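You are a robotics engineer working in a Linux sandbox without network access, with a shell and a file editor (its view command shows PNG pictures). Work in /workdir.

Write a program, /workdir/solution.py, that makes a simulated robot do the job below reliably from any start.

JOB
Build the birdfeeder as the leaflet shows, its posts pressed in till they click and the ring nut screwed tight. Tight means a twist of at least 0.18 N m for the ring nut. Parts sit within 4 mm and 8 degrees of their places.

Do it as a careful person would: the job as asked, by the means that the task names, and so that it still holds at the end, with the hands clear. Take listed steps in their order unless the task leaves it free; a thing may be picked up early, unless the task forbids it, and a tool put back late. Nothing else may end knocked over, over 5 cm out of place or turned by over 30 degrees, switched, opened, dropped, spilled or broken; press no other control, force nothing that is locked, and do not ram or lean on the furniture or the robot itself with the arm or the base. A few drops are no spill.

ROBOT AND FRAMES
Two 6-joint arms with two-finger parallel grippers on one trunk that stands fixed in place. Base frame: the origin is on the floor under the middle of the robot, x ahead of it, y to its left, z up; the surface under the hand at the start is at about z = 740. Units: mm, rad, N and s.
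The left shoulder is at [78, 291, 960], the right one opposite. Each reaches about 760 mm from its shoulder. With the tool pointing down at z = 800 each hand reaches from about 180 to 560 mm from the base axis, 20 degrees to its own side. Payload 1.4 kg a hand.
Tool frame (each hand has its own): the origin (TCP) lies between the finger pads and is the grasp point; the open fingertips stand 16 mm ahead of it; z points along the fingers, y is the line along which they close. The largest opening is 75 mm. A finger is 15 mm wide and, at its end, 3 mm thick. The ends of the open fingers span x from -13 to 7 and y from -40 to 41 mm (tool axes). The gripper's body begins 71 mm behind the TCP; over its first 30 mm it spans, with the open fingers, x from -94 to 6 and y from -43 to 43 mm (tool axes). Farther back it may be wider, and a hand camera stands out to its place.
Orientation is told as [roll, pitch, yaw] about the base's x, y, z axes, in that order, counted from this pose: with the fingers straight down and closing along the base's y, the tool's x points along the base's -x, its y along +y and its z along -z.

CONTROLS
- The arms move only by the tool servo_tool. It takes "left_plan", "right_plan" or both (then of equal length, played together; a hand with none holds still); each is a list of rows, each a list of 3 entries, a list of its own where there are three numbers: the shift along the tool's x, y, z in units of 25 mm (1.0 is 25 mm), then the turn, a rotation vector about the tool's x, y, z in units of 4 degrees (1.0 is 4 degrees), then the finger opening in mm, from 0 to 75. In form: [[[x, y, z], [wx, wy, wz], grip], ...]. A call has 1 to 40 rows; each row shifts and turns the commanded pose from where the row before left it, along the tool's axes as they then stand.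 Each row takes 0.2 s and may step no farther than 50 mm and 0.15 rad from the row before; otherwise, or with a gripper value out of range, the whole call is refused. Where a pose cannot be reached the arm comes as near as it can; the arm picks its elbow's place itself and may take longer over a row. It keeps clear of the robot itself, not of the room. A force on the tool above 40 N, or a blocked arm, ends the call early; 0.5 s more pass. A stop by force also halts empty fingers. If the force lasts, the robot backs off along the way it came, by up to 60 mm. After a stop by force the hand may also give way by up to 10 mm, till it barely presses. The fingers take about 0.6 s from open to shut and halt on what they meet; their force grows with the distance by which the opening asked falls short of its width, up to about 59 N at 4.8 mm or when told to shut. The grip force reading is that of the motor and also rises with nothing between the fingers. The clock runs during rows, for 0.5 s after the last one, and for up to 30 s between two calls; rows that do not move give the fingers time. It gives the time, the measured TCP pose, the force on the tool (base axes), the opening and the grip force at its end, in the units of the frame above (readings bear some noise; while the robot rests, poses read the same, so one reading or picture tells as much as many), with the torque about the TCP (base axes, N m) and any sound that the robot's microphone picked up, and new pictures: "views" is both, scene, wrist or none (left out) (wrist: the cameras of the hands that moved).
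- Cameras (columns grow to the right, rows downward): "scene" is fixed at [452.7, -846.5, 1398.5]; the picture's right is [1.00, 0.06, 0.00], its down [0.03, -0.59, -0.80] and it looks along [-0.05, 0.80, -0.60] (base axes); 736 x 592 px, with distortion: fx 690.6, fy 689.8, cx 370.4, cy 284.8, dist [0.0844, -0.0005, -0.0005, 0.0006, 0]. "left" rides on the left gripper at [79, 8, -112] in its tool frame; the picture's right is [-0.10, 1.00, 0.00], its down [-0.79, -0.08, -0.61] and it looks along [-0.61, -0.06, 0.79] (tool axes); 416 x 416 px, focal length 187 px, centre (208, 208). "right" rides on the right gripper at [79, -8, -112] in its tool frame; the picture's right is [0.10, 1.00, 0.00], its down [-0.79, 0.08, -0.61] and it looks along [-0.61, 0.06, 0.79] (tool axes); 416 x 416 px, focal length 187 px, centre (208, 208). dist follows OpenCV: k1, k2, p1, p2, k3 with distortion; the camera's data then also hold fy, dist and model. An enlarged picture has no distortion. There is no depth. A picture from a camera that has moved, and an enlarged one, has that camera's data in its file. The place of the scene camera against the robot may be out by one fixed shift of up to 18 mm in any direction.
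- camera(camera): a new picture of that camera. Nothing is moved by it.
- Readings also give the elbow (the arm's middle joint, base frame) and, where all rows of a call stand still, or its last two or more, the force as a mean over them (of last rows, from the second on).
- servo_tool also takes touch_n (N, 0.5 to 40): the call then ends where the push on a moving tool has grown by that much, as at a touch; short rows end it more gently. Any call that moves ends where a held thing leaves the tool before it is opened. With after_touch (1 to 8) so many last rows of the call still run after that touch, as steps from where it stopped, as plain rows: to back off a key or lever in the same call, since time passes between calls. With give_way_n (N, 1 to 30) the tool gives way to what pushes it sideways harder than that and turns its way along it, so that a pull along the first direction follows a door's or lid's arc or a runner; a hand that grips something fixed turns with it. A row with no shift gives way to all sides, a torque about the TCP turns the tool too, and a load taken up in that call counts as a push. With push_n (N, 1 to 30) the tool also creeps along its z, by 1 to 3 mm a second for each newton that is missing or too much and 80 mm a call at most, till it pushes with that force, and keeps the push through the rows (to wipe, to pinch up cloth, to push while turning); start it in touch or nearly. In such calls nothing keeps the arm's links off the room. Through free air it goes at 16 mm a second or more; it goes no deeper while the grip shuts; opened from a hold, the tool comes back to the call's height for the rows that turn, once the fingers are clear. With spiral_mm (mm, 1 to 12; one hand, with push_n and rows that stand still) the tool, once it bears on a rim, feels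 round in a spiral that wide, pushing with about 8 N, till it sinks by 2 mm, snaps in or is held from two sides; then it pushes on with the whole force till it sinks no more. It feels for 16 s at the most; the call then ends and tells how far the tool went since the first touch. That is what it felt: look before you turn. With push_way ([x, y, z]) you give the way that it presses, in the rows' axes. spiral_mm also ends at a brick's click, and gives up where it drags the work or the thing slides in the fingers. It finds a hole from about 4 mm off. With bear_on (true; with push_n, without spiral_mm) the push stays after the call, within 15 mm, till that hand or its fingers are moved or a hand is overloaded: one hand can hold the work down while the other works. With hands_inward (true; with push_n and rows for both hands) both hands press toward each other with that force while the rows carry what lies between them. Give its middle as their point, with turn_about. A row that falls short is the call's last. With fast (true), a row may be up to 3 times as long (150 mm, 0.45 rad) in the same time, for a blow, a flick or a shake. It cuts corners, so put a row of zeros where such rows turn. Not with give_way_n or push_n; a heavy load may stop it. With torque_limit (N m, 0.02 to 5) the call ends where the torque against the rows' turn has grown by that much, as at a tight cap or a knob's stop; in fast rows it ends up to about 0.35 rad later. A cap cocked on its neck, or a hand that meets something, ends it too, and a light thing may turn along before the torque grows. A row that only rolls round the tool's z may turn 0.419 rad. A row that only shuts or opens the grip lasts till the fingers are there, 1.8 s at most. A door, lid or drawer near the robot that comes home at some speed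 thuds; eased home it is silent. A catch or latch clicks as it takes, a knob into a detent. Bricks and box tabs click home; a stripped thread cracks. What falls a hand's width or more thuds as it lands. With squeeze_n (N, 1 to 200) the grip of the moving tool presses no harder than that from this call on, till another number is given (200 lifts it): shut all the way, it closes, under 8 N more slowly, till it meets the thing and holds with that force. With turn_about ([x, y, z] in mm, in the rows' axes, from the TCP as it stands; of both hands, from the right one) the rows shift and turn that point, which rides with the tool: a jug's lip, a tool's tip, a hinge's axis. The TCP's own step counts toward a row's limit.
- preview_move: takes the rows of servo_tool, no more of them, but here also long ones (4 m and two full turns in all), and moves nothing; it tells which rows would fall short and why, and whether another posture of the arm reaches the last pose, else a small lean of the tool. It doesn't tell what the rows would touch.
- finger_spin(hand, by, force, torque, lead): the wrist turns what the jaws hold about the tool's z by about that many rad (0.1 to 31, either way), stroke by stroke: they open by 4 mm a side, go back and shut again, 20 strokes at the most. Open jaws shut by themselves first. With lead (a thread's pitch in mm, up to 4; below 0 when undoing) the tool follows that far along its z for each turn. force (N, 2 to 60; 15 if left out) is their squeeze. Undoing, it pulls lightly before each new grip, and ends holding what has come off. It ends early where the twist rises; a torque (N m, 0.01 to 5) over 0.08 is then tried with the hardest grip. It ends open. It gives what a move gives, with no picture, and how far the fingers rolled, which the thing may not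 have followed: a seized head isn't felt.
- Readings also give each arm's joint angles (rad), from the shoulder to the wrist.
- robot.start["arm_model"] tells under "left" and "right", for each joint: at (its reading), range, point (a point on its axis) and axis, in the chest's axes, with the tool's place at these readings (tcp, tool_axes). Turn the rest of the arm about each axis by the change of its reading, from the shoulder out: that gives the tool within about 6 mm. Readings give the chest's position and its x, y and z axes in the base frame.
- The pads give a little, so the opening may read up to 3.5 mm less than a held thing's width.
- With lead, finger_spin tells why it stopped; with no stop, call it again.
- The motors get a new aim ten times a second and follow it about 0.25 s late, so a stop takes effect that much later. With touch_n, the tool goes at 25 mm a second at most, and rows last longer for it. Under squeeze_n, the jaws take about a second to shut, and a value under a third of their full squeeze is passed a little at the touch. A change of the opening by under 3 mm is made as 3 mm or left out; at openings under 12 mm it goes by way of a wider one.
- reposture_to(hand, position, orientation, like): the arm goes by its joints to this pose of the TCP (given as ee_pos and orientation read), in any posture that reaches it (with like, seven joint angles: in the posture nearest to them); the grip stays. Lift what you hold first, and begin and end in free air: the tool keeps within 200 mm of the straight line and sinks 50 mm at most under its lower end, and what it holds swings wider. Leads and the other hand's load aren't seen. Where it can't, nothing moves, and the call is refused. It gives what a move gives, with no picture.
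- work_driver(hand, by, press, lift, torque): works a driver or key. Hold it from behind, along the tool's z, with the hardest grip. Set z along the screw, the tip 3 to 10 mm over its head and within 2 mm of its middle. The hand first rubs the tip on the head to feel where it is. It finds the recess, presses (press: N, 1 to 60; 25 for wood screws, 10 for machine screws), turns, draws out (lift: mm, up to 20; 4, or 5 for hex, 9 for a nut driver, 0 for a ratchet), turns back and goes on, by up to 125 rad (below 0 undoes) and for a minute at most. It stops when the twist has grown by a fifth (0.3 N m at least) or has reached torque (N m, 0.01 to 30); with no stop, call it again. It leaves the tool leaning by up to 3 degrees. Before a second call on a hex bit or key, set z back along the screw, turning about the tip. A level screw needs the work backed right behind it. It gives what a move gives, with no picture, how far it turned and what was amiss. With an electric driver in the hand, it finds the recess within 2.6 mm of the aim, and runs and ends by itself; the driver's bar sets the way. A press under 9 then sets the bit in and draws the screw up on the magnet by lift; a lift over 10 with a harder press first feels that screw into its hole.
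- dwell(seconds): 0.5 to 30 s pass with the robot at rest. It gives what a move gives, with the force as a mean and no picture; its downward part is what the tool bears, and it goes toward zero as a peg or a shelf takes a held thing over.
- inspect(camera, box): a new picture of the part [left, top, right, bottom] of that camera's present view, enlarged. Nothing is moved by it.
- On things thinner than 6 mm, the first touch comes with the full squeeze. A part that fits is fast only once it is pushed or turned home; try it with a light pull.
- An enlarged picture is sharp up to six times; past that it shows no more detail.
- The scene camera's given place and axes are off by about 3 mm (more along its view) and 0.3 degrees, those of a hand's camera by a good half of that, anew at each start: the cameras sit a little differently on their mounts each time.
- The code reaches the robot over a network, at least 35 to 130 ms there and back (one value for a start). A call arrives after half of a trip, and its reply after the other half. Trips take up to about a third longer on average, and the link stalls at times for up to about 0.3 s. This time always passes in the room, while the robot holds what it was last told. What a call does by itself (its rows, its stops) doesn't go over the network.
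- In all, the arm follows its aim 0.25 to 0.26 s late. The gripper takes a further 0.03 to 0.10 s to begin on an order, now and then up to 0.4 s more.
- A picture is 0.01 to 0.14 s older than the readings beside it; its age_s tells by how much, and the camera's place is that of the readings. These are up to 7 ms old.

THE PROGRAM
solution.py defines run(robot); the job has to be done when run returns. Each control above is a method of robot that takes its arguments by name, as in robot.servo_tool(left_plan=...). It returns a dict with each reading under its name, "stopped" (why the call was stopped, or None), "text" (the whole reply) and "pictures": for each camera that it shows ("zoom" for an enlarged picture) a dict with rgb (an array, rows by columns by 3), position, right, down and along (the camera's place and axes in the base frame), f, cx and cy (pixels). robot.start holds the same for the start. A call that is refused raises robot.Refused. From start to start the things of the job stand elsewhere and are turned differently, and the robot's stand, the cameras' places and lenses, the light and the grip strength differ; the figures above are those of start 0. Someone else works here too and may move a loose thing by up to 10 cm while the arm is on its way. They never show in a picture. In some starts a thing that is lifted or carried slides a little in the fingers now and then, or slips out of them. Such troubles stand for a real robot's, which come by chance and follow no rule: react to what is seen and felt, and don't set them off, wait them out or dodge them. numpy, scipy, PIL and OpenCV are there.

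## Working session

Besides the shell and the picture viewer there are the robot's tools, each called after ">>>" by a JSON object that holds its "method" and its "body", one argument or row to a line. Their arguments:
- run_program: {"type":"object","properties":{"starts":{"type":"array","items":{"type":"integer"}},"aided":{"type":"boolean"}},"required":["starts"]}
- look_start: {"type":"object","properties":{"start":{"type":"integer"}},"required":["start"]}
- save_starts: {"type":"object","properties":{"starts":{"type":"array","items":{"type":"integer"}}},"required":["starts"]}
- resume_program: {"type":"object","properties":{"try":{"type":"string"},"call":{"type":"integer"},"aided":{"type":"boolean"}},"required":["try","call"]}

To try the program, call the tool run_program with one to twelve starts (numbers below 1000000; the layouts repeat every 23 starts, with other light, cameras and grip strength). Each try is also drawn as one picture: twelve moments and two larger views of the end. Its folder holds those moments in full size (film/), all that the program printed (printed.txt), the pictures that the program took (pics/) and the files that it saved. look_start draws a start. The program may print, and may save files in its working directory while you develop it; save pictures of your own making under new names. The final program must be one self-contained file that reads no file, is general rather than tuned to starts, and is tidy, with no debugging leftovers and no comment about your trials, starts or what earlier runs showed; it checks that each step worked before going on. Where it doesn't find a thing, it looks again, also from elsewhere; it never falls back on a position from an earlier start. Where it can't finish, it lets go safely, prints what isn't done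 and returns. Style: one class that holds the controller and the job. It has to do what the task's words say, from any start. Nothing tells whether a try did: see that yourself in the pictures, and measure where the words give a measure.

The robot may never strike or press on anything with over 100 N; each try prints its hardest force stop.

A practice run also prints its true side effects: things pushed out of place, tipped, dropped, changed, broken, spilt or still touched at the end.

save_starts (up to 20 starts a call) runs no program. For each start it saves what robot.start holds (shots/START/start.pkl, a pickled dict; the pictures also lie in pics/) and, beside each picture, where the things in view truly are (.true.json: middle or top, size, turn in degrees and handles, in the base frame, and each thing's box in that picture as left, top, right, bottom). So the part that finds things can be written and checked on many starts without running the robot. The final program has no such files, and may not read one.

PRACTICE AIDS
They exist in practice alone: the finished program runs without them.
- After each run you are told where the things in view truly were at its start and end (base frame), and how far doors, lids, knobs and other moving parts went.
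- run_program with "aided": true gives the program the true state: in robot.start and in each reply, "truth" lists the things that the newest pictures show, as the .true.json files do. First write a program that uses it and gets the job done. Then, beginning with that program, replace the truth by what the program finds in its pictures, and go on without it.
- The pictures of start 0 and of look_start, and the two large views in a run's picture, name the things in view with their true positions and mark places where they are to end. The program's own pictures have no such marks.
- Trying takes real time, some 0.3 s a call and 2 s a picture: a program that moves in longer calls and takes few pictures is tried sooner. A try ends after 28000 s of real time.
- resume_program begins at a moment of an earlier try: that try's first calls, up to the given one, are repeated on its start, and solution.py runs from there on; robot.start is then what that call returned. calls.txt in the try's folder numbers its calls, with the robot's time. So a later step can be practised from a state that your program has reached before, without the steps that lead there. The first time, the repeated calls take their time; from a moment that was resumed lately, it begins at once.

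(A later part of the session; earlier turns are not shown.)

```bash
cd /workdir && cat src/d_plan.py
```

```text
# ---------------------------------------------------------------- planning

HOVER, STROKE_OPENING, TWIST = 50, 50.0, 0.36
PAD = np.array(list(product(np.linspace(-6, 7, 14), np.linspace(-6, 16, 23))))
ROUND = radians(np.arange(0, 360, 15))
TILTS = radians([-35, -25, -12, 0, 12, 24, 35, 45, 55, 65, 78, 90])


def pinch(point, headings, width, depth, cost=0.0, lean=0.0, slope=0.0):
    """Ways to close the fingers on a point of a part, along lines with these headings and this slope.
    Fingers that come with a lean roll the part square to themselves."""
    return [Record(point=np.array(point, float), width=width, depth=depth, cost=cost, lean=lean,
                   across=unit(np.array([cos(a), sin(a), slope]))) for a in headings]


def kind_of(pinches, turns, mouth, clear=0.0, drop=0.0, throat=4.0, play=0.4):
    """How a part is held, and the turns that leave it alike. Heights above its seat: where it meets
    its guide, where it is clear of the feeder, and from where it may slide home by itself."""
    return Record(pinches=sum(pinches, []), turns=about(2, np.array(turns)), mouth=mouth,
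                  clear=max(clear, mouth), drop=drop, inside=mouth - throat, play=play)


QUARTERS, HALVES, ACROSS = ROUND[::6], ROUND[::12], ROUND[6::12]
SEAT = Record(cone=FLOOR, post=FLOOR, pane=FLOOR + 15, cup=FLOOR, perch=FLOOR, frame=FLOOR + POST_SHOULDER,
              roof=FLOOR + POST_SHOULDER + 6, washer=206.5, nut=217.2)
WASHER_TOP = SEAT.washer + 5
CROWN = joined(shape_of(lathe(0, 0, SEAT.washer, ROD_TOP, 2.9, 2.9, 14)), (SHAPES['roof'], shift(z=SEAT.roof)))
CAPPED_CROWN = joined(CROWN, (SHAPES['washer'], shift(z=SEAT.washer)))
KINDS = {
    'cone': kind_of([pinch((0, 0, 34.5), ROUND, 18, 7)], ROUND, ROD_TOP - SEAT.cone, drop=130),
    'post': kind_of([pinch((0, 0, 112), QUARTERS, 18, 13), pinch((0, 0, 131.3), ROUND, 10, 4.6, 3)],
                    QUARTERS, SOCKET_TOP - SEAT.post),
    'pane': kind_of([pinch((x, 0, 96), ACROSS, 3, 12, abs(x) / 20) for x in (-28, -14, 0, 14, 28)]
                    + [pinch((x, 0, z), ACROSS, 3, 12, 3) for x in (-28, 28) for z in (66, 81)], HALVES,
                    FLOOR + POST_TOP - SEAT.pane, drop=70, throat=14.5),
    'cup': kind_of([pinch((0, 0, 25), ROUND, 39, 5)], ROUND, RIM - SEAT.cup, throat=12, play=1.5),
    'perch': kind_of([pinch((x, 0, 36), ACROSS, 12, 8, abs(x) / 20 + 12 * abs(sin(2 * lean)), lean)
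                      for x in (-40, -20, 0, 20, 40) for lean in radians([0, 14, -14, 28, -28])],
                     HALVES, RIM - SEAT.perch),
    'frame': kind_of([pinch((44.5 * cos(a) - x * sin(a), 44.5 * sin(a) + x * cos(a), 6), HALVES + a, 29, 5,
                            abs(x) / 10) for a in QUARTERS for x in (-14, 0, 14)],
                     QUARTERS, POST_TOP - POST_SHOULDER, ROD_TOP - SEAT.frame),
    'roof': kind_of([pinch((0, 0, 56.5), ROUND, 29, 9)], QUARTERS, ROD_TOP - SEAT.roof, throat=12),
    'washer': kind_of([pinch((0, 0, 2.5), ROUND, 26, 2.5)], ROUND, ROD_TOP - SEAT.washer),
    'nut': kind_of([pinch((0, 0, 28 + 3 * sin(a) ** 2), [a], 6.2 + 22.6 * abs(cos(a)), 6) for a in ROUND]
                   + [pinch((0, 0, EYE), HALVES, 28.8, 6, 12 * abs(slope), slope=slope) for slope in (-0.6, -0.3, 0.3, 0.6)],
                   ROUND, ROD_TOP - SEAT.nut, throat=3, play=3),
}


def seats(kind):
    """Where the parts of a kind belong, in the base's frame."""
    places = {'post': [about(2, a) @ shift(45, 45) for a in QUARTERS],
              'pane': [about(2, a) @ shift(0, 45) for a in QUARTERS],
              'perch': [about(2, a) @ shift(0, 107) for a in QUARTERS],
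              'cup': [shift(79 * k, -79) for k in SIGNS]}.get(kind, [np.eye(4)])
    return [place @ shift(z=getattr(SEAT, kind)) for place in places]


def pad_poses(below, above):
    """Tool poses, one for each tilt, whose pads reach so far below the origin and lie evenly about it."""
    frames = about(1, pi - TILTS)
    ahead, up = (frames[:, k, (0, 2)] @ PAD.T for k in (0, 2))
    lowest = up.min(1)
    touching = up <= lowest[:, None] + below + above
    return shift(-(ahead * touching).sum(1) / touching.sum(1), 0, -lowest - below) @ frames


def ways_to_take(kind, where):
    """Tool poses for taking a part that lies at where, with the fingertips kept above the table,
    and the grips that come of them; both in the part's frame."""
    rows = []
    for way in KINDS[kind].pinches:
        point, across = carry(where, way.point), where[:3, :3] @ way.across
        if abs(across[2]) < 0.135:
            tools = pad_poses(min(way.depth, point[2] - TABLE - 0.8), way.depth)
            square_on = inv(where) @ shift(*point) @ about(2, np.arctan2(-across[0], across[1]))
            rows += zip(square_on @ about(0, way.lean) @ tools, square_on @ tools,
                        [way.width] * len(TILTS), way.cost + np.abs(TILTS - 0.15) * 2)
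    if not rows:
        raise RuntimeError('the %s lies so that it cannot be gripped' % kind)
    return Record(**dict(zip(('picks', 'grips', 'widths', 'costs'), map(np.array, zip(*rows)))))


def clearance(balls, obstacles, enough=30.0):
    """For each set of balls, how near it comes to the table or to a (shape, pose) obstacle."""
    points, radii = balls[..., :3].reshape(-1, 3), balls[..., 3].ravel()
    room = np.minimum(points[:, 2] - radii - TABLE + np.where(radii < 5, 10, 0), enough)
    for shape, where in obstacles:
        reach = np.abs(where[:3, :3]) @ (shape.high - shape.low) / 2 + enough
        near = np.arange(len(points))
        for axis, middle in zip((1, 0, 2), carry(where, shape.middle)[[1, 0, 2]]):
            near = near[np.abs(points[near, axis] - middle) < reach[axis] + radii[near]]
        if len(near):
            room[near] = np.minimum(room[near], distance(shape, carry(inv(where), points[near])) - radii[near])
    return room.reshape(balls.shape[:-1]).min(-1)


def merit(model, tools, openings, obstacles, enough=7.0):
    """How well the arm can stand at tool poses: up to enough, and -inf where it can't."""
    rows = np.c_[tools.reshape(-1, 16), np.broadcast_to(openings, tools.shape[:-2]).ravel()]
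    joints = joints_for(model, tools.reshape(-1, 4, 4))
    spare, out = leeway(joints), np.full(len(rows), -np.inf)
    usable = np.flatnonzero(spare > 0.09)
    _, first, same = np.unique(np.round(rows[usable] @ np.sqrt(np.arange(2, 19)), 5),
                               return_index=True, return_inverse=True)
    first = usable[first]
    for opening in np.unique(rows[first, 16]):
        chosen = first[rows[first, 16] == opening]
        for part in np.array_split(chosen, len(chosen) // 300 + 1):
            out[part] = clearance(arm_balls(model, joints[part], hand_balls(model.side, opening)), obstacles, enough)
    out[usable] = out[first][same]
    stretch = np.maximum(norm(rows[:, (3, 7)] - model.root[:2, 3], axis=1) - 400, 0)
    out = np.where(out > 1, out - 16 * np.maximum(0.3 - spare, 0) - 0.012 * stretch, -np.inf)
    return out.reshape(tools.shape[:-2])


def opening_for(width):
    return np.clip(width + 12.0, 25, 75)


def headroom(kind, where, tools):
    """How far tool poses must be raised for the fingertips to be clear above the part."""
    tips = carry(tools, [(7, 0, 16), (-6, 0, 16)])[..., 2].min(-1)
    return carry(where, np.vstack(hulls(SHAPES[kind])))[:, 2].max() + 7 - tips


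def pick_merits(model, ways, kind, where, obstacles):
    """How well the arm can take a part that lies at where, and lift it, in each of the ways."""
    tools, openings = where @ ways.picks, opening_for(ways.widths)
    value = merit(model, tools, openings, obstacles + [(SHAPES[kind], where)], 4) + 3
    for heights in np.linspace(0, np.maximum(headroom(kind, where, tools) + 15, HOVER), 4):
        good = np.isfinite(value)
        value[good] = np.minimum(value[good], merit(model, (shift(z=heights) @ tools)[good], openings[good], obstacles))
    eyes = (shift(z=HOVER) @ tools @ shift(79, 0, -112))[:, :3, 3]
    return value - ways.costs - 6 * hidden(CHEST, carry(where, SHAPES[kind].middle), eyes, 8)


def place_merits(model, grips, widths, goals, obstacles, kind=None):
    """For each grip and goal, the merit of coming down to it, and the height to let go at.
    The goals are the seats of a kind of part, or else places on the table."""
    hover, drop = (KINDS[kind].clear + 20, KINDS[kind].drop) if kind else (HOVER, 0)
    tools = goals[None] @ grips[:, None]
    openings = np.broadcast_to(widths[:, None] + 7.0, tools.shape[:2])
    value = np.full(tools.shape[:2], np.inf)
    best, release = -value, np.zeros_like(value)
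    for height in np.linspace(hover, 0, int(hover // 14) + 2):
        good = value > -np.inf
        value[good] = np.minimum(value[good], merit(model, shift(z=height) @ tools[good], openings[good], obstacles))
        if height <= drop:
            better = value - height / 10 > best
            best[better], release[better] = value[better] - height / 10, height
    return best, release


def widest_stroke(model, foot, obstacles):
    """The worth of the best clockwise stroke round the ring of the nut on the rod, and its tool poses from the nut's foot."""
    tools = yaws(360, 5)[::-1, None] @ shift(z=EYE) @ pad_poses(8, 8)
    value = np.minimum(*(merit(model, shift(*foot + (0, 0, z)) @ tools, STROKE_OPENING, obstacles) for z in (0, 8)))
    value = np.minimum.accumulate([np.roll(value, -k, 0) for k in range(31)]) + np.arange(31)[:, None, None]
    length, first, tilt = np.unravel_index(value.argmax(), value.shape)
    return value.max(), np.roll(tools[:, tilt], -first, 0)[:length + 1]


def route(model, start, goal, tool_balls, obstacles, random):
    """Corner points of a way through the joints' space that keeps clear of things, or None."""
    def room(joints):
        return clearance(arm_balls(model, joints, tool_balls), obstacles, 16)

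    ends = np.array([start, goal])
    at_ends = room(ends)

    def clear(joints):
        away = norm((joints[:, None] - ends) * LEVERS, axis=2)
        return room(joints) >= np.minimum((at_ends - 1 + 0.12 * away).min(1), 15)

    def passable(a, b):
        return clear(np.linspace(a, b, int(norm((b - a) * LEVERS) / 9) + 2)).all()

    if passable(start, goal):
        return ends
    tools = links(model, ends)[3]
    nodes = [ends] + [joints_for(model, away) for step in (25, 60, 110, 170)
                      for away in (shift(z=step) @ tools, tools @ shift(z=-step))]
    for count, spread in ((0, 0), (20, 60), (60, 100), (150, 150)):
        between = start + np.outer(random.uniform(-0.2, 1.2, count).clip(0, 1), goal - start) - (0, 0.25, 0.15, 0, 0, 0)
        nodes.append(between + random.normal(size=(count, 6)) * spread / np.maximum(LEVERS, 300))
        points = np.vstack(nodes)[2:].clip(LOW + 0.09, HIGH - 0.09)
        points = np.vstack([ends, points[clear(points)]])
        cost = norm((points[:, None] - points) * LEVERS, axis=2) + 20
        proven = set()
        for _ in range(250):
            before = dijkstra(cost, indices=1, return_predecessors=True)[1]
            way = [0]
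            while way[-1] > 1 or way == [0]:
                way.append(before[way[-1]])
            if way[-1] < 0:
                break
            for edge in zip(way, way[1:]):
                if edge not in proven and not passable(*points[list(edge)]):
                    cost[edge] = cost[edge[::-1]] = np.inf
                    cost[list(edge)] += 10
                    break
                proven.add(edge)
            else:
                return points[way]
    return None
```

```bash
cd /workdir && cat src/e_class.py
```

```text
# ---------------------------------------------------------------- the job

class Builder:
    """Moves the arms, keeps track of the parts and builds the feeder. A step that fails raises RuntimeError."""

    def __init__(self, robot):
        self.robot, self.reading = robot, robot.start
        self.random = np.random.default_rng(0)
        self.things, self.glimpses, self.flaws, self.arms = [], [], [], []
        self.task = self.datum = None
        self.clicks = self.failures = 0
        for name, side in (('left', 1), ('right', -1)):
            arm = Record(name=name, side=side, plain=arm_model(side), model=arm_model(side), opening=75.0,
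                         load=None, parked=False, free_height=TABLE, table=None, sightings=[])
            arm.aim = arm.read = read_pose(robot.start, name)
            arm.mount = arm.first_mount = arm.told_mount = inv(arm.read) @ camera_pose(robot.start['pictures'][name])
            self.arms.append(arm)

    # ------------------------------------------------------------ where things are

    def note(self, reply):
        self.reading = reply
        self.clicks += 'snap' in reply.get('heard', '')
        for arm in self.arms:
            arm.read = read_pose(reply, arm.name)

    def joints(self, arm):
        return joints_for(arm.plain, arm.read)

    def tool(self, arm):
        return links(arm.model, self.joints(arm))[3]

    def width(self, arm):
        return self.reading[arm.name + '_width']

    def balls(self, arm):
        return arm_balls(arm.model, self.joints(arm), hand_balls(arm.side, self.width(arm)))

    def other(self, arm):
        return self.arms[arm is self.arms[0]]

    def all_of(self, kind):
        return [thing for thing in self.things if thing.kind == kind and not thing.lost]

    @property
    def base(self):
        return self.things[0]

    def missing(self):
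        return [kind for kind, count in COUNTS.items() if len(self.all_of(kind)) < count]

    def add(self, kind, where, holder=None):
        """Notes a thing that was found, which may be one that had been lost."""
        lost = [thing for thing in self.things if thing.kind == kind and thing.lost]
        if lost:
            lost[0].holder = None
            return self.move(lost[0], where)
        thing = Record(kind=kind, pose=where, holder=holder, grip=None, lost=False)
        self.things.insert(0 if kind == 'base' else len(self.things), thing)
        for part, places in RACK_PLACES.items() if kind == 'rack' else ():
            for place in places:
                self.add(part, where @ place, thing)

    def move(self, thing, where):
        """Notes that a thing, with all that it holds, stands at where."""
        for part in self.things:
            if part.holder is thing:
                part.pose = where @ inv(thing.pose) @ part.pose
        thing.pose, thing.lost = where, False

    def standing(self, *without):
        """The things that stand about, as (shape, pose)."""
        return [(SHAPES[thing.kind], thing.pose) for thing in self.things
                if thing.grip is None and not thing.lost and not (thing.holder or thing).lost
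                and not any(thing is other for other in without)]

    def screens(self, *without):
        """What may hide things from a camera."""
        return self.standing(*without) + [(CHEST, np.eye(4))]

    def whole(self, thing):
        """A thing's shape together with the parts that stand firmly in it, and all of these things."""
        parts = [part for part in self.things if part.holder is thing]
        kinds = [part.kind for part in parts]
        if 'roof' in kinds:
            return CAPPED_CROWN if 'washer' in kinds else CROWN, [thing] + [part for part in parts if part.kind != 'nut']
        parts = [part for part in parts if part.kind == 'post' or thing.kind == 'rack']
        return joined(SHAPES[thing.kind], *((SHAPES[part.kind], inv(thing.pose) @ part.pose) for part in parts)), [thing] + parts

    def expected(self, kind):
        """The shape that a missing thing of this kind should show."""
        lost = [thing for thing in self.things if thing.kind == kind and thing.lost]
        return self.whole(lost[0])[0] if lost else FULL_RACK if kind == 'rack' else SHAPES[kind]

    def obstacles(self, arm=None, *without):
        """What the arms must keep clear of; for one arm, the other arm too."""
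        shapes = [shape for kind, shape in UNSEEN.items() if not self.all_of(kind)]
        lost = [(SHAPES[thing.kind], thing.pose) for thing in self.things if thing.lost or (thing.holder or thing).lost]
        if arm:
            coarse = np.array([(-20, 0, -10, 40), (-44, 0, -70, 65), (-44, 0, -150, 40), (60, 0, -121, 45)], float)
            balls = arm_balls(self.other(arm).model, self.joints(self.other(arm)), coarse)
            shapes.append(shape_of(*(lathe(x, y, z - r, z + r, r, r) for x, y, z, r in balls)))
        return self.screens(*without) + lost + [(shape, np.eye(4)) for shape in shapes]

    # ------------------------------------------------------------ moving

    def play(self, arm, aims, pace=48.0, **options):
        """Sends the hand through commanded poses, by at most pace mm a row. Returns whether it was stopped short."""
        poses, arm.parked = [arm.aim], False
        for aim in aims:
            start, step = poses[-1], gap(poses[-1], aim)
            count = int(max(norm(step[:3]) / pace, norm(step[3:]) / 0.14)) + 1
            poses += [nudged(start, step * k / count, start[:3, 3]) for k in range(1, count + 1)]
        for first in range(0, len(poses) - 1, 40):
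            part = np.array(poses[first:first + 41])
            rows = [[list(step[:3, 3] / 25), list(turn_of(step) / radians(4)), float(arm.opening)]
                    for step in inv(part[:-1]) @ part[1:]]
            try:
                self.note(self.robot.servo_tool(**{arm.name + '_plan': rows}, **options))
            except self.robot.Refused as refusal:
                raise RuntimeError(str(refusal)) from None
            arm.aim = part[-1]
            if self.reading['stopped'] or 'out of reach' in self.reading['text']:
                arm.aim = arm.read
                return True
        return False

    def glide(self, arm, aim, pace=20.0, **options):
        """Moves the commanded pose straight to aim."""
        return self.play(arm, [aim], pace, **options)

    def aim_for(self, arm, tool):
        return links(arm.plain, joints_for(arm.model, tool))[3]

    def reach(self, arm, tool, pace=20.0, **options):
        """Moves the hand straight to a true pose."""
        return self.glide(arm, self.aim_for(arm, tool), pace, **options)

    def creep(self, arm, step, rows=3):
        """Moves the commanded joints slowly by a step."""
        start = joints_for(arm.plain, arm.aim)
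        return self.play(arm, links(arm.plain, np.linspace(start, start + step, rows + 1)[1:])[3])

    def lack(self, arm, tool):
        return joints_for(arm.model, tool) - self.joints(arm)

    def step(self, arm, tool, rise=0.0, gain=1.0):
        """Moves briskly to a true pose, making up for the arm's lag. The joints stick least if the
        hand is on its way down already, or else rises first."""
        aim = links(arm.plain, joints_for(arm.plain, arm.aim) + gain * self.lack(arm, tool))[3]
        change = gap(arm.aim, shift(z=rise) @ aim)
        if norm(change[:3]) > 35 or norm(change[3:]) > 0.1:
            self.glide(arm, shift(z=max(rise, 8)) @ aim, 12)
        if self.play(arm, [shift(z=height) @ aim for height in ((rise, rise, rise / 2, 0) if rise else (0,))]):
            raise RuntimeError('the %s hand met something' % arm.name)

    def travel(self, arm, tool):
        """Takes the hand and its load to a true pose, round whatever is in the way."""
        balls = hand_balls(arm.side, max(self.width(arm), arm.opening))
        if arm.load:
            balls = np.vstack([balls, placed_balls(inv(arm.load.grip), balls_of(SHAPES[arm.load.kind]))])
        corners = route(arm.model, self.joints(arm), joints_for(arm.model, tool), balls,
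                        self.obstacles(arm), self.random)
        if corners is None:
            raise RuntimeError('there is no free way for the %s hand' % arm.name)
        aims = links(arm.plain, np.vstack([np.linspace(a, b, 200) for a, b in zip(corners, corners[1:])]))[3]
        steps = inv(aims[:-1]) @ aims[1:]
        effort = np.maximum(norm(steps[:, :3, 3], axis=1) / 36, norm(turn_of(steps), axis=1) / 0.125)
        effort = np.r_[0, np.cumsum(effort)]
        to_corner = np.abs(effort[:, None] - np.r_[effort[::200], effort[-1]]).min(1)
        rows = np.r_[0, np.cumsum(np.diff(effort) / np.minimum(0.25 + 0.75 * to_corner[1:], 1))]
        picks = np.searchsorted(rows, np.linspace(0, rows[-1], int(rows[-1]) + 2)[1:]).clip(0, len(aims) - 1)
        slack, arm.free_height = gap(arm.aim, aims[0]), TABLE
        if norm(slack[:3]) > 8 or norm(slack[3:]) > 0.02:
            self.glide(arm, aims[0])
        if self.play(arm, aims[np.r_[picks, -1]]):
            raise RuntimeError('the %s arm was stopped on its way' % arm.name)
        arm.free_height = tool[2, 3]

    def set_fingers(self, arm, opening, squeeze=200):
        arm.opening = opening
        self.play(arm, [arm.aim], squeeze_n=squeeze)

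    def park(self, arm):
        if not arm.parked:
            self.travel(arm, shift(250, 440 * arm.side, 1030) @ pointing(0.4 * arm.side, 0.25))
            arm.parked = True

    # ------------------------------------------------------------ looking

    def look(self, arm, points=None):
        """A picture from the hand's camera, enlarged round the points if any are given."""
        if points is None:
            picture = self.robot.camera(camera=arm.name)['pictures'][arm.name]
        else:
            spots = pixels(self.lens(arm), points).clip(0, PICTURE)
            half = np.clip(np.ptp(spots, axis=0).max() / 2 + 4, PICTURE / 12, PICTURE / 2)
            middle = ((spots.min(0) + spots.max(0)) / 2).clip(half, PICTURE - half)
            box = np.r_[middle - half, middle + half].clip(0, PICTURE)
            picture = self.robot.inspect(camera=arm.name, box=[float(side) for side in box])['pictures']['zoom']
        arm.read = camera_pose(picture) @ inv(arm.told_mount)
        return view_of(picture, self.tool(arm) @ arm.mount, np.vstack([
            placed_balls(self.tool(arm), hand_balls(arm.side, self.width(arm))), self.balls(self.other(arm))]))

    def lens(self, arm):
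        whole = self.robot.start['pictures'][arm.name]
        return Record(camera=self.tool(arm) @ arm.mount, f=whole['f'], centre=(whole['cx'], whole['cy']))

    def look_at(self, arm, kind, poses, margin):
        """An enlarged picture of a thing that has one of these poses, give or take the margin."""
        corners = np.vstack(hulls(FULL_RACK if kind == 'rack' else SHAPES[kind]))
        if kind == 'base':
            corners = corners[corners[:, 2] <= RIM]
        corners = carry(np.array(poses), corners).reshape(-1, 3)
        return self.look(arm, np.vstack([corners + (margin * i, margin * j, 0) for i, j in CORNERS]))

    def gazes(self, arm, point, distances, tilts=range(-10, 40, 15), asides=(0,)):
        """Free poses from which the hand's camera has the point above the fingertips, the nearest first."""
        azimuth = np.arctan2(point[1] - 300 * arm.side, point[0] - 60)
        heading, tilt, far, aside = np.array(list(product(radians(range(-80, 81, 20)), radians(tilts),
                                                          distances, asides))).T
        seen = arm.mount[:3, 3] + far[:, None] * unit(np.outer(aside, (0, 1, 0)) + (-0.24, 0, 0.97))
        tools = shift(*point) @ pointing(azimuth + heading, tilt) @ shift(*-seen.T)
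        eyes = (tools @ arm.mount)[:, :3, 3]
        screens = [(shape, where) for shape, where in self.screens() if shape.high[2] > 100 > len(shape.blocks) * 20]
        good = merit(arm.model, tools, 75, self.obstacles(arm) + [(LEAFLET, np.eye(4))], 25) > 20
        good &= tools[:, 2, 3] > TABLE + 100
        for shape, where in screens:
            good &= ~hidden(shape, carry(inv(where), point), carry(inv(where), eyes), 6)
        tools = tools[good]
        return tools[np.argsort(norm((joints_for(arm.model, tools) - self.joints(arm)) * LEVERS, axis=1))]

    def patches(self, view, table, kind):
        """Guesses at things of this kind in the view, apart from the things that are known."""
        masks, free = colours(view, table)
        known = np.zeros(free.shape, np.uint8)
        for shape, where in self.standing():
            for corners in hulls(shape) if shape is not SHAPES['rack'] or kind in ('nut', 'washer') else ():
                spots = pixels(view, carry(where, corners)).clip(-2000, 2000)
                cv2.fillConvexPoly(known, cv2.convexHull(np.int32(spots)), 1)
        known = cv2.dilate(known, np.ones((int(view.f / 45) | 1,) * 2, np.uint8)) > 0
        solids = hulls(self.expected(kind))[{'rack': slice(1, None), 'perch': slice(3)}.get(kind, slice(None))]
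        return guesses(view, masks[kind] & ~known, free & ~known, solids, attitudes(kind)) if solids else []

    def identify(self, arm, kind, guesses):
        """Looks closely at the guesses for a patch. Returns the fit if such a thing truly is there."""
        view = self.look_at(arm, kind, [guess.pose for guess in guesses], 12)
        patches = self.patches(view, arm.table, kind)
        if not patches:
            return None
        starts = [option.pose for option in patches[0]]
        if kind == 'base':
            starts = starts[0] @ yaws(360, 90)
        shape, views = self.expected(kind), [shadowless(view) if kind == 'nut' else view]
        depth, tilt = {'nut': (3, 10), 'base': (10, 3), 'rack': (10, 3)}.get(kind, (4, 1.5))
        spread = (12, 12, depth, tilt, tilt, 8)
        found = max((fit(views, shape, start, spread, self.screens(), 14, reaches=FAR) for start in starts),
                    key=lambda result: result.count * result.quality ** 2)
        if kind in UNSEEN and found.quality < 0.8 and patches[0][0].score > 0.5:
            found = max((locate(views, shape, start, spread, self.screens(), shape.middle, 25) for start in starts),
                        key=lambda result: result.count * result.quality ** 2)
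        found.score = patches[0][0].score
        middle, eye = carry(found.pose, SHAPES[kind].middle), view.camera[:3, 3]
        likely = found.score > 0.6 and found.quality > 0.45 if kind == 'nut' else found.score > 0.3 and found.quality > 0.62
        apart = clearance(np.r_[middle, 0][None, None], self.standing())[0] > 1
        if not (likely and apart and within_reach(middle) and found.count > len(shape.edges) / 4):
            return None
        again = any(kind == other and norm(middle - spot) < 12 and norm(eye - place) > 60
                    for other, spot, place in self.glimpses)
        self.glimpses.append((kind, middle, eye))
        return found if again or kind in UNSEEN or found.score * found.quality > 0.5 else None

    def scan(self, arm, kinds):
        """Adds the things of these kinds that the hand's camera can make out from where it is."""
        view = self.look(arm)
        arm.table = table_tint(view)
        for kind in kinds:
            for options in self.patches(view, arm.table, kind)[:COUNTS[kind] + 1]:
                middle = carry(options[0].pose, SHAPES[kind].middle)
                near = norm((middle - view.camera[:3, 3])[:2]) < 1.7 * (view.camera[2, 3] - TABLE)
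                if kind in self.missing() and options[0].score > 0.25 and within_reach(middle) and near:
                    found = self.identify(arm, kind, options)
                    if found:
                        self.add(kind, found.pose)
        return view

    def search(self, kinds, near=(400, 0)):
        """Looks over the table, beginning near a place, till no thing of these kinds is missing."""
        spots = [np.array([x, y, TABLE]) for x in (240, 400, 560, 700) for y in range(-525, 526, 150)]
        for variety in (1, 30):
            unseen = list(spots)
            while unseen and set(kinds) & set(self.missing()):
                unseen.sort(key=lambda spot: norm(spot[:2] - near))
                spot = unseen.pop(0)
                arm = self.arms[int(spot[1] < 0)]
                self.park(self.other(arm))
                tools = self.gazes(arm, spot, (270, 320, 380, 450))[:variety]
                if len(tools):
                    arm.opening = 75.0
                    self.travel(arm, self.random.choice(tools))
                    view = self.scan(arm, [kind for kind in self.missing() if kind in kinds])
                    unseen = [spot for spot in unseen if norm(spot - view.camera[:3, 3]) > 400 or not in_sight(
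                        view, spot + [(70 * i, 70 * j, 40) for i, j in CORNERS], self.standing()).all()]
        return not set(kinds) & set(self.missing())

    # ------------------------------------------------------------ calibrating

    def calibrate_mount(self, arm):
        """Finds the camera's true place on the hand from its view of the fingers."""
        tool = self.tool(arm)
        view = self.look(arm, carry(tool, [(7, -48, 16), (7, 48, 16), (7, 0, -30)]))
        view.camera, view.balls = arm.mount, view.balls[:0]
        found = fit([view], fingers_shape(self.width(arm)), np.eye(4), (3, 3, 3, 0.15, 0.15, 0.15),
                    search=14, anchor=np.zeros(3), reaches=FAR)
        if found.quality > 0.75:
            arm.mount = arm.first_mount = inv(found.pose) @ arm.mount
        return found.quality > 0.75

    def calibrate(self, arm, landmark, count):
        """Finds how the arm truly stands against its readings, from views of a thing on the table."""
        self.park(self.other(arm))
        shape = SHAPES[landmark.kind]
        sightings, tried = [], [self.joints(arm)]
        while len(sightings) < count and len(tried) < 3 * count:
            middle = carry(landmark.pose, (*shape.middle[:2], 20))
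            tools = self.gazes(arm, middle, (250, 300, 360), range(-10, 60, 15))
            if not len(tools):
                break
            joints = joints_for(arm.model, tools)
            novelty = norm((joints[:, None] - tried) * (1, 1, 1, 1, 1, 0.5), axis=2).min(1)
            choice = (novelty - np.linspace(0, 0.3, len(tools))).argmax() if len(tried) > 1 else 0
            self.travel(arm, tools[choice])
            tried.append(joints[choice])
            view = self.look_at(arm, landmark.kind, [landmark.pose], 15)
            found = fit([view], shape, landmark.pose, (20, 20, 20, 4, 4, 4), self.standing(landmark), 40, reaches=FAR)
            if found.quality < 0.5:
                self.refind(landmark, arm)
            if found.quality < 0.7 or found.count < len(shape.edges) / 3:
                continue
            spread = 0.5 if landmark is self.base else 1.2
            sightings.append((self.joints(arm), inv(view.camera) @ found.pose, len(arm.sightings), spread))
            model, mount, misses = calibration(arm.side, arm.first_mount, arm.sightings + sightings, self.datum)
            if misses[len(arm.sightings):].max() > 4.5 * spread:
                sightings = []
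                self.move(landmark, level(found.pose))
            else:
                arm.model, arm.mount = model, mount
                self.move(landmark, level(self.tool(arm) @ mount @ sightings[-1][1]))
        arm.sightings += sightings
        return len(sightings) == count

    def refind(self, thing, arm):
        """Looks for a thing that isn't where it was."""
        thing.lost = True
        self.scan(arm, [thing.kind])
        if not self.search([thing.kind], thing.pose[:2, 3]):
            raise RuntimeError('the %s cannot be found' % thing.kind)

    def survey(self):
        for arm in self.arms:
            self.park(arm)
            for heading in (0.8, -0.3, 1.2):
                if self.calibrate_mount(arm):
                    break
                self.travel(arm, shift(250, 440 * arm.side, 1030) @ pointing(heading * arm.side, 0.1))
        if not self.search(['base', 'rack']):
            raise RuntimeError('the base and the rack cannot be found')
        for arm in self.arms[::-1]:
            if not self.calibrate(arm, self.base, 7):
                raise RuntimeError('the base cannot be seen well')
            if arm.side < 0:
                self.datum = self.base.pose
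                self.calibrate(arm, self.all_of('rack')[0], 3)
        self.search(['frame', 'roof'], (450, 400))
        for thing in sorted(self.all_of('frame') + self.all_of('roof'), key=lambda thing: thing.kind)[:1]:
            self.calibrate(self.arms[int(thing.pose[1, 3] < 0)], thing, 3)
        self.search(COUNTS, (300, 500))
```

```bash
cd /workdir && cat src/f_job.py
```

```text
    # ------------------------------------------------------------ measuring parts

    def measure(self, arm, thing):
        """Finds anew, from close by, where a standing thing is. If it is gone from there, looks for it."""
        body, middle = thing.holder or thing, SHAPES[thing.kind].middle
        shape, parts = self.whole(body)
        view = self.look_at(arm, body.kind, [body.pose], 10)
        view = shadowless(view) if thing.kind == 'nut' else view
        tilt = {'nut': 10, 'rack': 1}.get(body.kind, 2)
        found = locate([view], shape, rested(body.kind, body.pose), (8, 8, 3, tilt, tilt, 6),
                       self.screens(*parts), carry(inv(body.pose) @ thing.pose, middle), 12)
        if thing.kind == 'nut':
            found = fit([view], shape, rested('nut', found.pose), (3, 3, 0.3, 0.3, 0.3, 3), self.screens(thing), 6)
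        if found.quality > 0.55 and found.count > 25:
            self.move(body, found.pose)
            if body is not thing:
                body, found = thing, locate([view], SHAPES[thing.kind], thing.pose, (0.5, 0.5, 0.5, 2, 2, 1),
                                            self.screens(thing), np.zeros(3), 1)
        if found.quality < 0.5 and found.seen > 40:
            self.refind(body, arm)
            raise RuntimeError('the %s was not where it had been' % body.kind)

    def fit_feeder(self, view, spread, anchor, slide):
        """Fits the base, with the posts that are fast in it, to a view; slide is how many mm to search."""
        shape, parts = self.whole(self.base)
        loads = [(SHAPES[arm.load.kind], self.load_pose(arm)) for arm in self.arms if arm.load]
        return locate([view], shape, self.base.pose, spread, self.screens(*parts) + loads, anchor, slide)

    def base_seen(self, arm, point):
        """Where this arm's camera has the base, with most care for a point in the base's frame."""
        points = np.array([(125 * i, 125 * j, 10) for i, j in CORNERS] + [point + (0, 0, 20)])
        found = self.fit_feeder(self.look(arm, carry(self.base.pose, points)), (10, 10, 4, 1.3, 1.3, 3), point, 18)
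        if found.quality < 0.6 or found.count < 50:
            raise RuntimeError('the base was not where it had been')
        return found.pose

    def load_pose(self, arm):
        return self.tool(arm) @ inv(arm.load.grip)

    def close_up(self, arm, plan):
        """A picture of the load and of the guide below it."""
        points = np.vstack([carry(self.load_pose(plan.arm), np.vstack(hulls(SHAPES[plan.thing.kind]))),
                            carry(self.base.pose, plan.mouth - (0, 0, 20))])
        if plan.thing.kind == 'roof':
            points = np.vstack([points, carry(self.base.pose, [(90 * i, 90 * j, 0) for i, j in CORNERS])])
        return self.look(arm, np.vstack([points + 12 * np.array(corner) for corner in product(SIGNS, repeat=3)]))

    def fit_load(self, plan, view, start, spread):
        """Fits the load's pose in the tool's frame to a view. It may have slid or swung between the fingers."""
        back, shape = inv(self.tool(plan.arm)), SHAPES[plan.thing.kind]
        view = Record(**{**vars(view), 'camera': back @ view.camera, 'balls': placed_balls(back, view.balls)})
        screens, anchor = [(other, back @ where) for other, where in self.standing()], plan.grip[:3, 3]
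        found = fit([view], shape, start, spread, screens, 0, anchor)
        for axis, swing in [(1, 0), *product((1, 0), radians([8, -8, 16, -16, 25, -25, 36, -36]))]:
            if found.seen > 25 and found.quality < (0.62 if swing else 0.8):
                other = locate([view], shape, about(axis, swing) @ start, spread, screens, anchor, 8, 0 if swing else 0.8, (0, 2))
                found = other if worth(other) > (1.3 if swing else 1.1) * worth(found) else found
        return found if found.quality > 0.5 and found.count > 15 else fit([], shape, start, spread, anchor=anchor)

    def squared(self, plan, load):
        """A pose of the load in the tool's frame, without what the flat pads don't allow."""
        anchor = shift(*plan.grip[:3, 3])
        planned = inv(plan.grip) @ anchor
        return nudged(planned, gap(planned, load @ anchor) * (1, 0, 1, 0, 1, 0), planned[:3, 3]) @ inv(anchor)

    def side_view(self, plan):
        """The other hand's picture of the load, placed by the feeder in it, and the fit that places it."""
        view = self.close_up(self.other(plan.arm), plan)
        view.camera = self.base.pose @ plan.eye
        found = self.fit_feeder(view, (1.5, 1.5, 1, 0.15, 0.15, 0.5), plan.mouth, 4)
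        if found.quality < 0.55:
            found = self.fit_feeder(view, (5, 5, 3, 1, 1, 2), plan.mouth, 12)
        if found.quality < 0.5:
            raise RuntimeError('the feeder is not where it had been')
        plan.eye = inv(found.pose) @ view.camera
        view.camera = self.base.pose @ plan.eye
        return view, found

    def measure_load(self, plan):
        """Finds how the load stands to its place. Each hand's camera tells what lies across its line of sight."""
        arm, thing, play = plan.arm, plan.thing, KINDS[plan.thing.kind].play
        own, tool, start = self.close_up(arm, plan), self.tool(arm), self.squared(plan, inv(thing.grip))
        base = self.fit_feeder(own, (2.5, 2.5, 2, 0.2, 0.2, 0.5), plan.mouth, 5)
        if base.quality < 0.5 or base.count < 20:
            if base.seen > 80:
                raise RuntimeError('the feeder is not where it had been')
            base = fit([], SHAPES['base'], self.base.pose, (6, 6, 4, 0.5, 0.5, 0.5), anchor=plan.mouth)
        self.move(self.base, base.pose)
        spread = (2.5, 0.3, 2.5, play, 2, play)
        held = self.fit_load(plan, own, start, spread)
        if plan.eye is None:
            thing.grip = thing.grip if plan.gauged else inv(held.pose)
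            return
        side, placing = self.side_view(plan)
        seen = self.fit_load(plan, side, start, (5, 5, 5, 1 + play, 3, 1 + play))
        if not seen.count and (not held.count or not base.count):
            raise RuntimeError('the %s cannot be seen in the hand' % thing.kind)
        if seen.count and norm(turn_of(seen.pose @ inv(held.pose))) > 0.05:
            held = self.fit_load(plan, own, self.squared(plan, seen.pose), spread)
        load, foot = tool @ held.pose, (tool @ held.pose)[:3, 3]
        of_base, of_load = doubt_at(base, foot), doubt_at(held, foot, tool) + depth_doubt(own, foot, 1.5)
        of_side = doubt_at(placing, foot) + doubt_at(seen, foot, tool) + depth_doubt(side, foot, 3)
        pull = np.linalg.solve(of_base + of_load + of_side, gap(load, tool @ seen.pose)) * bool(seen.count)
        self.move(self.base, nudged(base.pose, -of_base @ pull, foot))
        thing.grip, plan.gauged = inv(nudged(load, of_load @ pull, foot)) @ tool, True
        self.debug = Record(base=base, held=held, placing=placing, seen=seen, miss=gap(load, tool @ seen.pose), chi=pull @ gap(load, tool @ seen.pose))

    def lookouts(self, plan, height):
        """Poses of the other hand from which it sees the load from the side at this height, the best first."""
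        arm, eye, kind = plan.arm, self.other(plan.arm), KINDS[plan.thing.kind]
        shape, where = SHAPES[plan.thing.kind], self.base.pose @ shift(z=height) @ plan.place
        tools = np.array([self.goal(plan, height) for height in (height, plan.release, kind.clear + 25)])
        if merit(arm.model, tools[:1], plan.width, self.obstacles())[0] == -np.inf:
            return []
        balls = arm_balls(arm.model, joints_for(arm.model, tools), hand_balls(arm.side, plan.width))
        own = unit(where[:3, 3] - (tools[0] @ arm.mount)[:3, 3])
        gazes = self.gazes(eye, where[:3, 3], (260, 310, 370, 440), range(-10, 80, 12), (-0.6, 0, 0.6))
        values, lens, others = np.zeros(len(gazes)), self.lens(eye), np.vstack(balls)
        for k, tool in enumerate(gazes):
            mine = arm_balls(eye.model, joints_for(eye.model, tool), hand_balls(eye.side, 75))
            room = (cdist(mine[:, :3], others[:, :3]) - mine[:, 3:] - others[:, 3]).min()
            view = Record(**{**vars(lens), 'camera': tool @ eye.mount}, balls=balls[0], rgb=np.zeros((PICTURE, PICTURE)))
            ray = where[:3, 3] - view.camera[:3, 3]
            angle = norm(np.cross(unit(ray), own))
            if room > 25 and unit(ray)[2] < -0.3 and angle > 0.4:
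                seen = len(samples(view, shape, where, self.standing())[0])
                values[k] = min(room / 25 - 1, 1) * (seen > 20) * seen * angle * np.sqrt(np.hypot(*ray[:2])) / norm(ray)
        return gazes[np.argsort(-values)[:np.count_nonzero(values)]]

    def watch(self, plan, gazes):
        """Brings the other hand to the first of the poses from which it can make out the base."""
        eye = self.other(plan.arm)
        for tool in self.random.permutation(gazes[:20])[:3] if self.failures else gazes[:12:4]:
            try:
                self.travel(eye, tool)
                plan.eye = inv(self.base_seen(eye, plan.mouth)) @ self.lens(eye).camera
                return
            except RuntimeError:
                continue
        raise RuntimeError('the %s cannot be watched' % plan.thing.kind)

    # ------------------------------------------------------------ taking and placing

    def plan(self, things, places, kind=None, bonus=0, without=()):
        """The best way to take one of the things and to bring it to one of the places in the base's frame."""
        best = Record(value=-np.inf, thing=None)
        for thing, arm in product(things, self.arms):
            obstacles, ways = self.obstacles(None, thing, *without), ways_to_take(thing.kind, thing.pose)
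            taking = pick_merits(arm.model, ways, thing.kind, thing.pose, obstacles)
            good = np.flatnonzero(taking > -np.inf)
            if len(good):
                placing, release = place_merits(arm.model, ways.grips[good], ways.widths[good],
                                                self.base.pose @ places, obstacles, kind)
                value = taking[good, None] + placing + bonus + 0.7 * self.failures * self.random.normal(size=(len(good), 1))
                i, j = np.unravel_index(value.argmax(), value.shape)
                if value[i, j] > best.value:
                    best = Record(value=value[i, j], thing=thing, arm=arm, pick=ways.picks[good[i]], place=places[j],
                                  grip=ways.grips[good[i]], width=ways.widths[good[i]], release=release[i, j],
                                  relay=kind is None)
        return best

    def free_spots(self, thing):
        """Places on the table, in the base's frame, where the thing could lie as it lies now."""
        shape = SHAPES[thing.kind]
        radius = norm(shape.high - shape.low) / 2 + 25
        spots = np.array([(x, y, TABLE + 10) for x in range(260, 561, 50) for y in range(-520, 521, 65)])
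        room = np.min([distance(other, carry(inv(where), spots)) for other, where in self.standing(thing)], 0)
        spots = spots[room > radius]
        spots = spots[np.argsort(norm(np.abs(spots[:, :2]) - (380, 250), axis=1))[:16]]
        rest = shift(*-carry(thing.pose, shape.middle)[:2]) @ thing.pose
        return (inv(self.base.pose) @ shift(*spots[:, :2].T)[:, None] @ yaws(360, 30) @ rest).reshape(-1, 4, 4)

    def plan_relay(self, thing, places):
        """The best way to lay the thing elsewhere, so that it can be brought to one of the places from there."""
        obstacles = self.obstacles(None, thing)
        spots, ways = self.free_spots(thing), ways_to_take(thing.kind, thing.pose)
        onward = np.full(len(spots), -np.inf)
        for arm in self.arms:
            placing = place_merits(arm.model, ways.grips, ways.widths, self.base.pose @ places, obstacles,
                                   thing.kind)[0].max(1) - ways.costs
            good = np.argsort(-placing)[:min(np.isfinite(placing).sum(), 40)]
            taking = place_merits(arm.model, ways.picks[good], ways.widths[good] + 5, self.base.pose @ spots, obstacles)[0]
            onward = np.maximum(onward, (taking + placing[good, None]).max(0, initial=-np.inf))
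        good = np.argsort(-onward)[:min(np.isfinite(onward).sum(), 40)]
        return self.plan([thing] if len(good) else [], spots[good], bonus=onward[good])

    def approach(self, plan):
        """Brings the open fingers round the thing. Returns the pose that they were meant to reach."""
        arm, thing = plan.arm, plan.thing
        self.park(self.other(arm))
        arm.opening = opening_for(plan.width)
        above = headroom(thing.kind, thing.pose, thing.pose @ plan.pick)
        self.travel(arm, shift(z=max(above + 15, HOVER)) @ thing.pose @ plan.pick)
        for attempt in range(5):
            self.measure(arm, thing)
            tool = thing.pose @ plan.pick
            if attempt and norm((tool - self.tool(arm))[:2, 3]) < 1.5 + 0.5 * attempt:
                break
            if not attempt:
                self.reach(arm, shift(z=above + 9) @ tool, 12)
            self.step(arm, shift(z=above) @ tool, 12 if attempt else 0, 0.9)
        tips = carry(tool, [(7, 0, 16), (-6, 0, 16)])[:, 2].min()
        if above > 16:
            self.step(arm, shift(z=8) @ tool)
        self.step(arm, shift(z=TABLE - 1 - tips) @ tool if thing.kind in ('washer', 'nut') and tips < TABLE + 4 else tool)
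        return tool

    def take(self, plan):
        arm, thing = plan.arm, plan.thing
        tool = self.approach(plan)
        self.set_fingers(arm, 0, 12 if thing.kind == 'cup' else 200)
        self.play(arm, [arm.aim] * 2)
        if not self.holding(plan):
            thing.lost = thing.holder is None
            raise RuntimeError('the %s was not gripped well' % thing.kind)
        held = self.tool(arm)
        thing.grip = plan.grip @ shift(*(inv(tool) @ held)[:3, 3] * (1, 0, 1))
        arm.load, thing.holder = thing, None
        if self.glide(arm, shift(z=18) @ arm.aim, 6) or self.reach(arm, shift(z=HOVER) @ held) or not self.holding(plan):
            raise RuntimeError('the %s did not come up with the hand' % thing.kind)

    def holding(self, plan):
        least = 4 if plan.thing.kind == 'nut' else max(plan.width - 4.5, 1)
        return least < self.width(plan.arm) < plan.width + 3

    def goal(self, plan, height):
        """The tool's pose with the load so high above its place."""
        return self.base.pose @ shift(z=height) @ plan.place @ plan.thing.grip

    def offset(self, plan):
        """Where the load's foot is, from its place, in the base's axes."""
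        return (inv(self.base.pose) @ self.load_pose(plan.arm) - plan.place)[:3, 3]

    def line_up(self, plan):
        arm, kind = plan.arm, KINDS[plan.thing.kind]
        plan.mouth = carry(plan.place, (0, 0, SHAPES[plan.thing.kind].low[2] + kind.mouth))
        for height in (kind.mouth + 5, kind.clear + 50, kind.clear + 110):
            gazes = self.lookouts(plan, height)
            if len(gazes):
                break
        self.travel(arm, self.goal(plan, max(height, kind.clear + 20)))
        if plan.thing.kind != 'roof':
            self.move(self.base, self.base_seen(arm, plan.mouth))
        self.watch(plan, gazes)
        if not self.measure_load(plan):
            raise RuntimeError('the %s cannot be seen in the hand' % plan.thing.kind)
        if height > kind.clear + 20:
            plan.eye = None
        arm.free_height = self.goal(plan, kind.clear + 20)[2, 3]
        self.step(arm, self.goal(plan, kind.mouth + 9))
        self.measure_load(plan)

    def enter(self, plan):
        """Brings the load into the mouth of its guide."""
        arm, mouth, inside = plan.arm, KINDS[plan.thing.kind].mouth, KINDS[plan.thing.kind].inside
        self.step(arm, self.goal(plan, mouth + 2.5))
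        for attempt in range(24):
            self.measure_load(plan)
            if norm(self.offset(plan)[:2]) < 0.8 + 0.1 * attempt:
                self.glide(arm, shift(z=inside - 2.5 - self.offset(plan)[2]) @ arm.aim, 5, touch_n=8)
                if self.offset(plan)[2] < inside:
                    return
                self.reach(arm, self.goal(plan, mouth + 12))
                self.reach(arm, self.goal(plan, mouth + 3), 5)
            else:
                self.step(arm, self.goal(plan, mouth + 2.5), 12, 0.8)
        raise RuntimeError('the %s does not go in' % plan.thing.kind)

    def lower(self, plan):
        """Slides the load down its guide, to where it is let go."""
        for _ in range(4):
            self.reach(plan.arm, self.goal(plan, plan.release - 3), 6, touch_n=12)
            if not self.holding(plan):
                break
            if self.offset(plan)[2] < plan.release + (5 if plan.thing.kind == 'post' else 2):
                return
        raise RuntimeError('the %s does not slide home' % plan.thing.kind)

    def press(self, plan, clicks):
        """Presses the load down till there has been a further click, and keeps the soft wrist from swerving."""
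        arm, start = plan.arm, plan.arm.aim
        for _ in range(9):
            step = winding(arm.model, self.joints(arm), self.load_pose(arm)[:3, 3], (0, 0, -4))
            step += self.lack(arm, self.goal(plan, self.offset(plan)[2])) * (0, 0, 0, 0.7, 0.7, 0.7)
            if self.clicks > clicks or self.creep(arm, step):
                break
        self.glide(arm, start, 5)
        return self.clicks > clicks

    def let_go(self, plan, holder):
        arm, thing = plan.arm, plan.thing
        away = self.goal(plan, KINDS[thing.kind].clear + 20 if holder else HOVER)
        self.set_fingers(arm, plan.width + 7)
        self.play(arm, [arm.aim] * 2)
        arm.load, thing.grip, thing.holder, thing.pose = None, None, holder, self.base.pose @ plan.place
        self.reach(arm, away, 12)

    def set_down(self, plan):
        """Lays the load on the table."""
        self.travel(plan.arm, self.goal(plan, HOVER))
        self.reach(plan.arm, self.goal(plan, 14), 12)
        self.step(plan.arm, self.goal(plan, 6))
        self.step(plan.arm, self.goal(plan, 0))
        self.let_go(plan, None)
```

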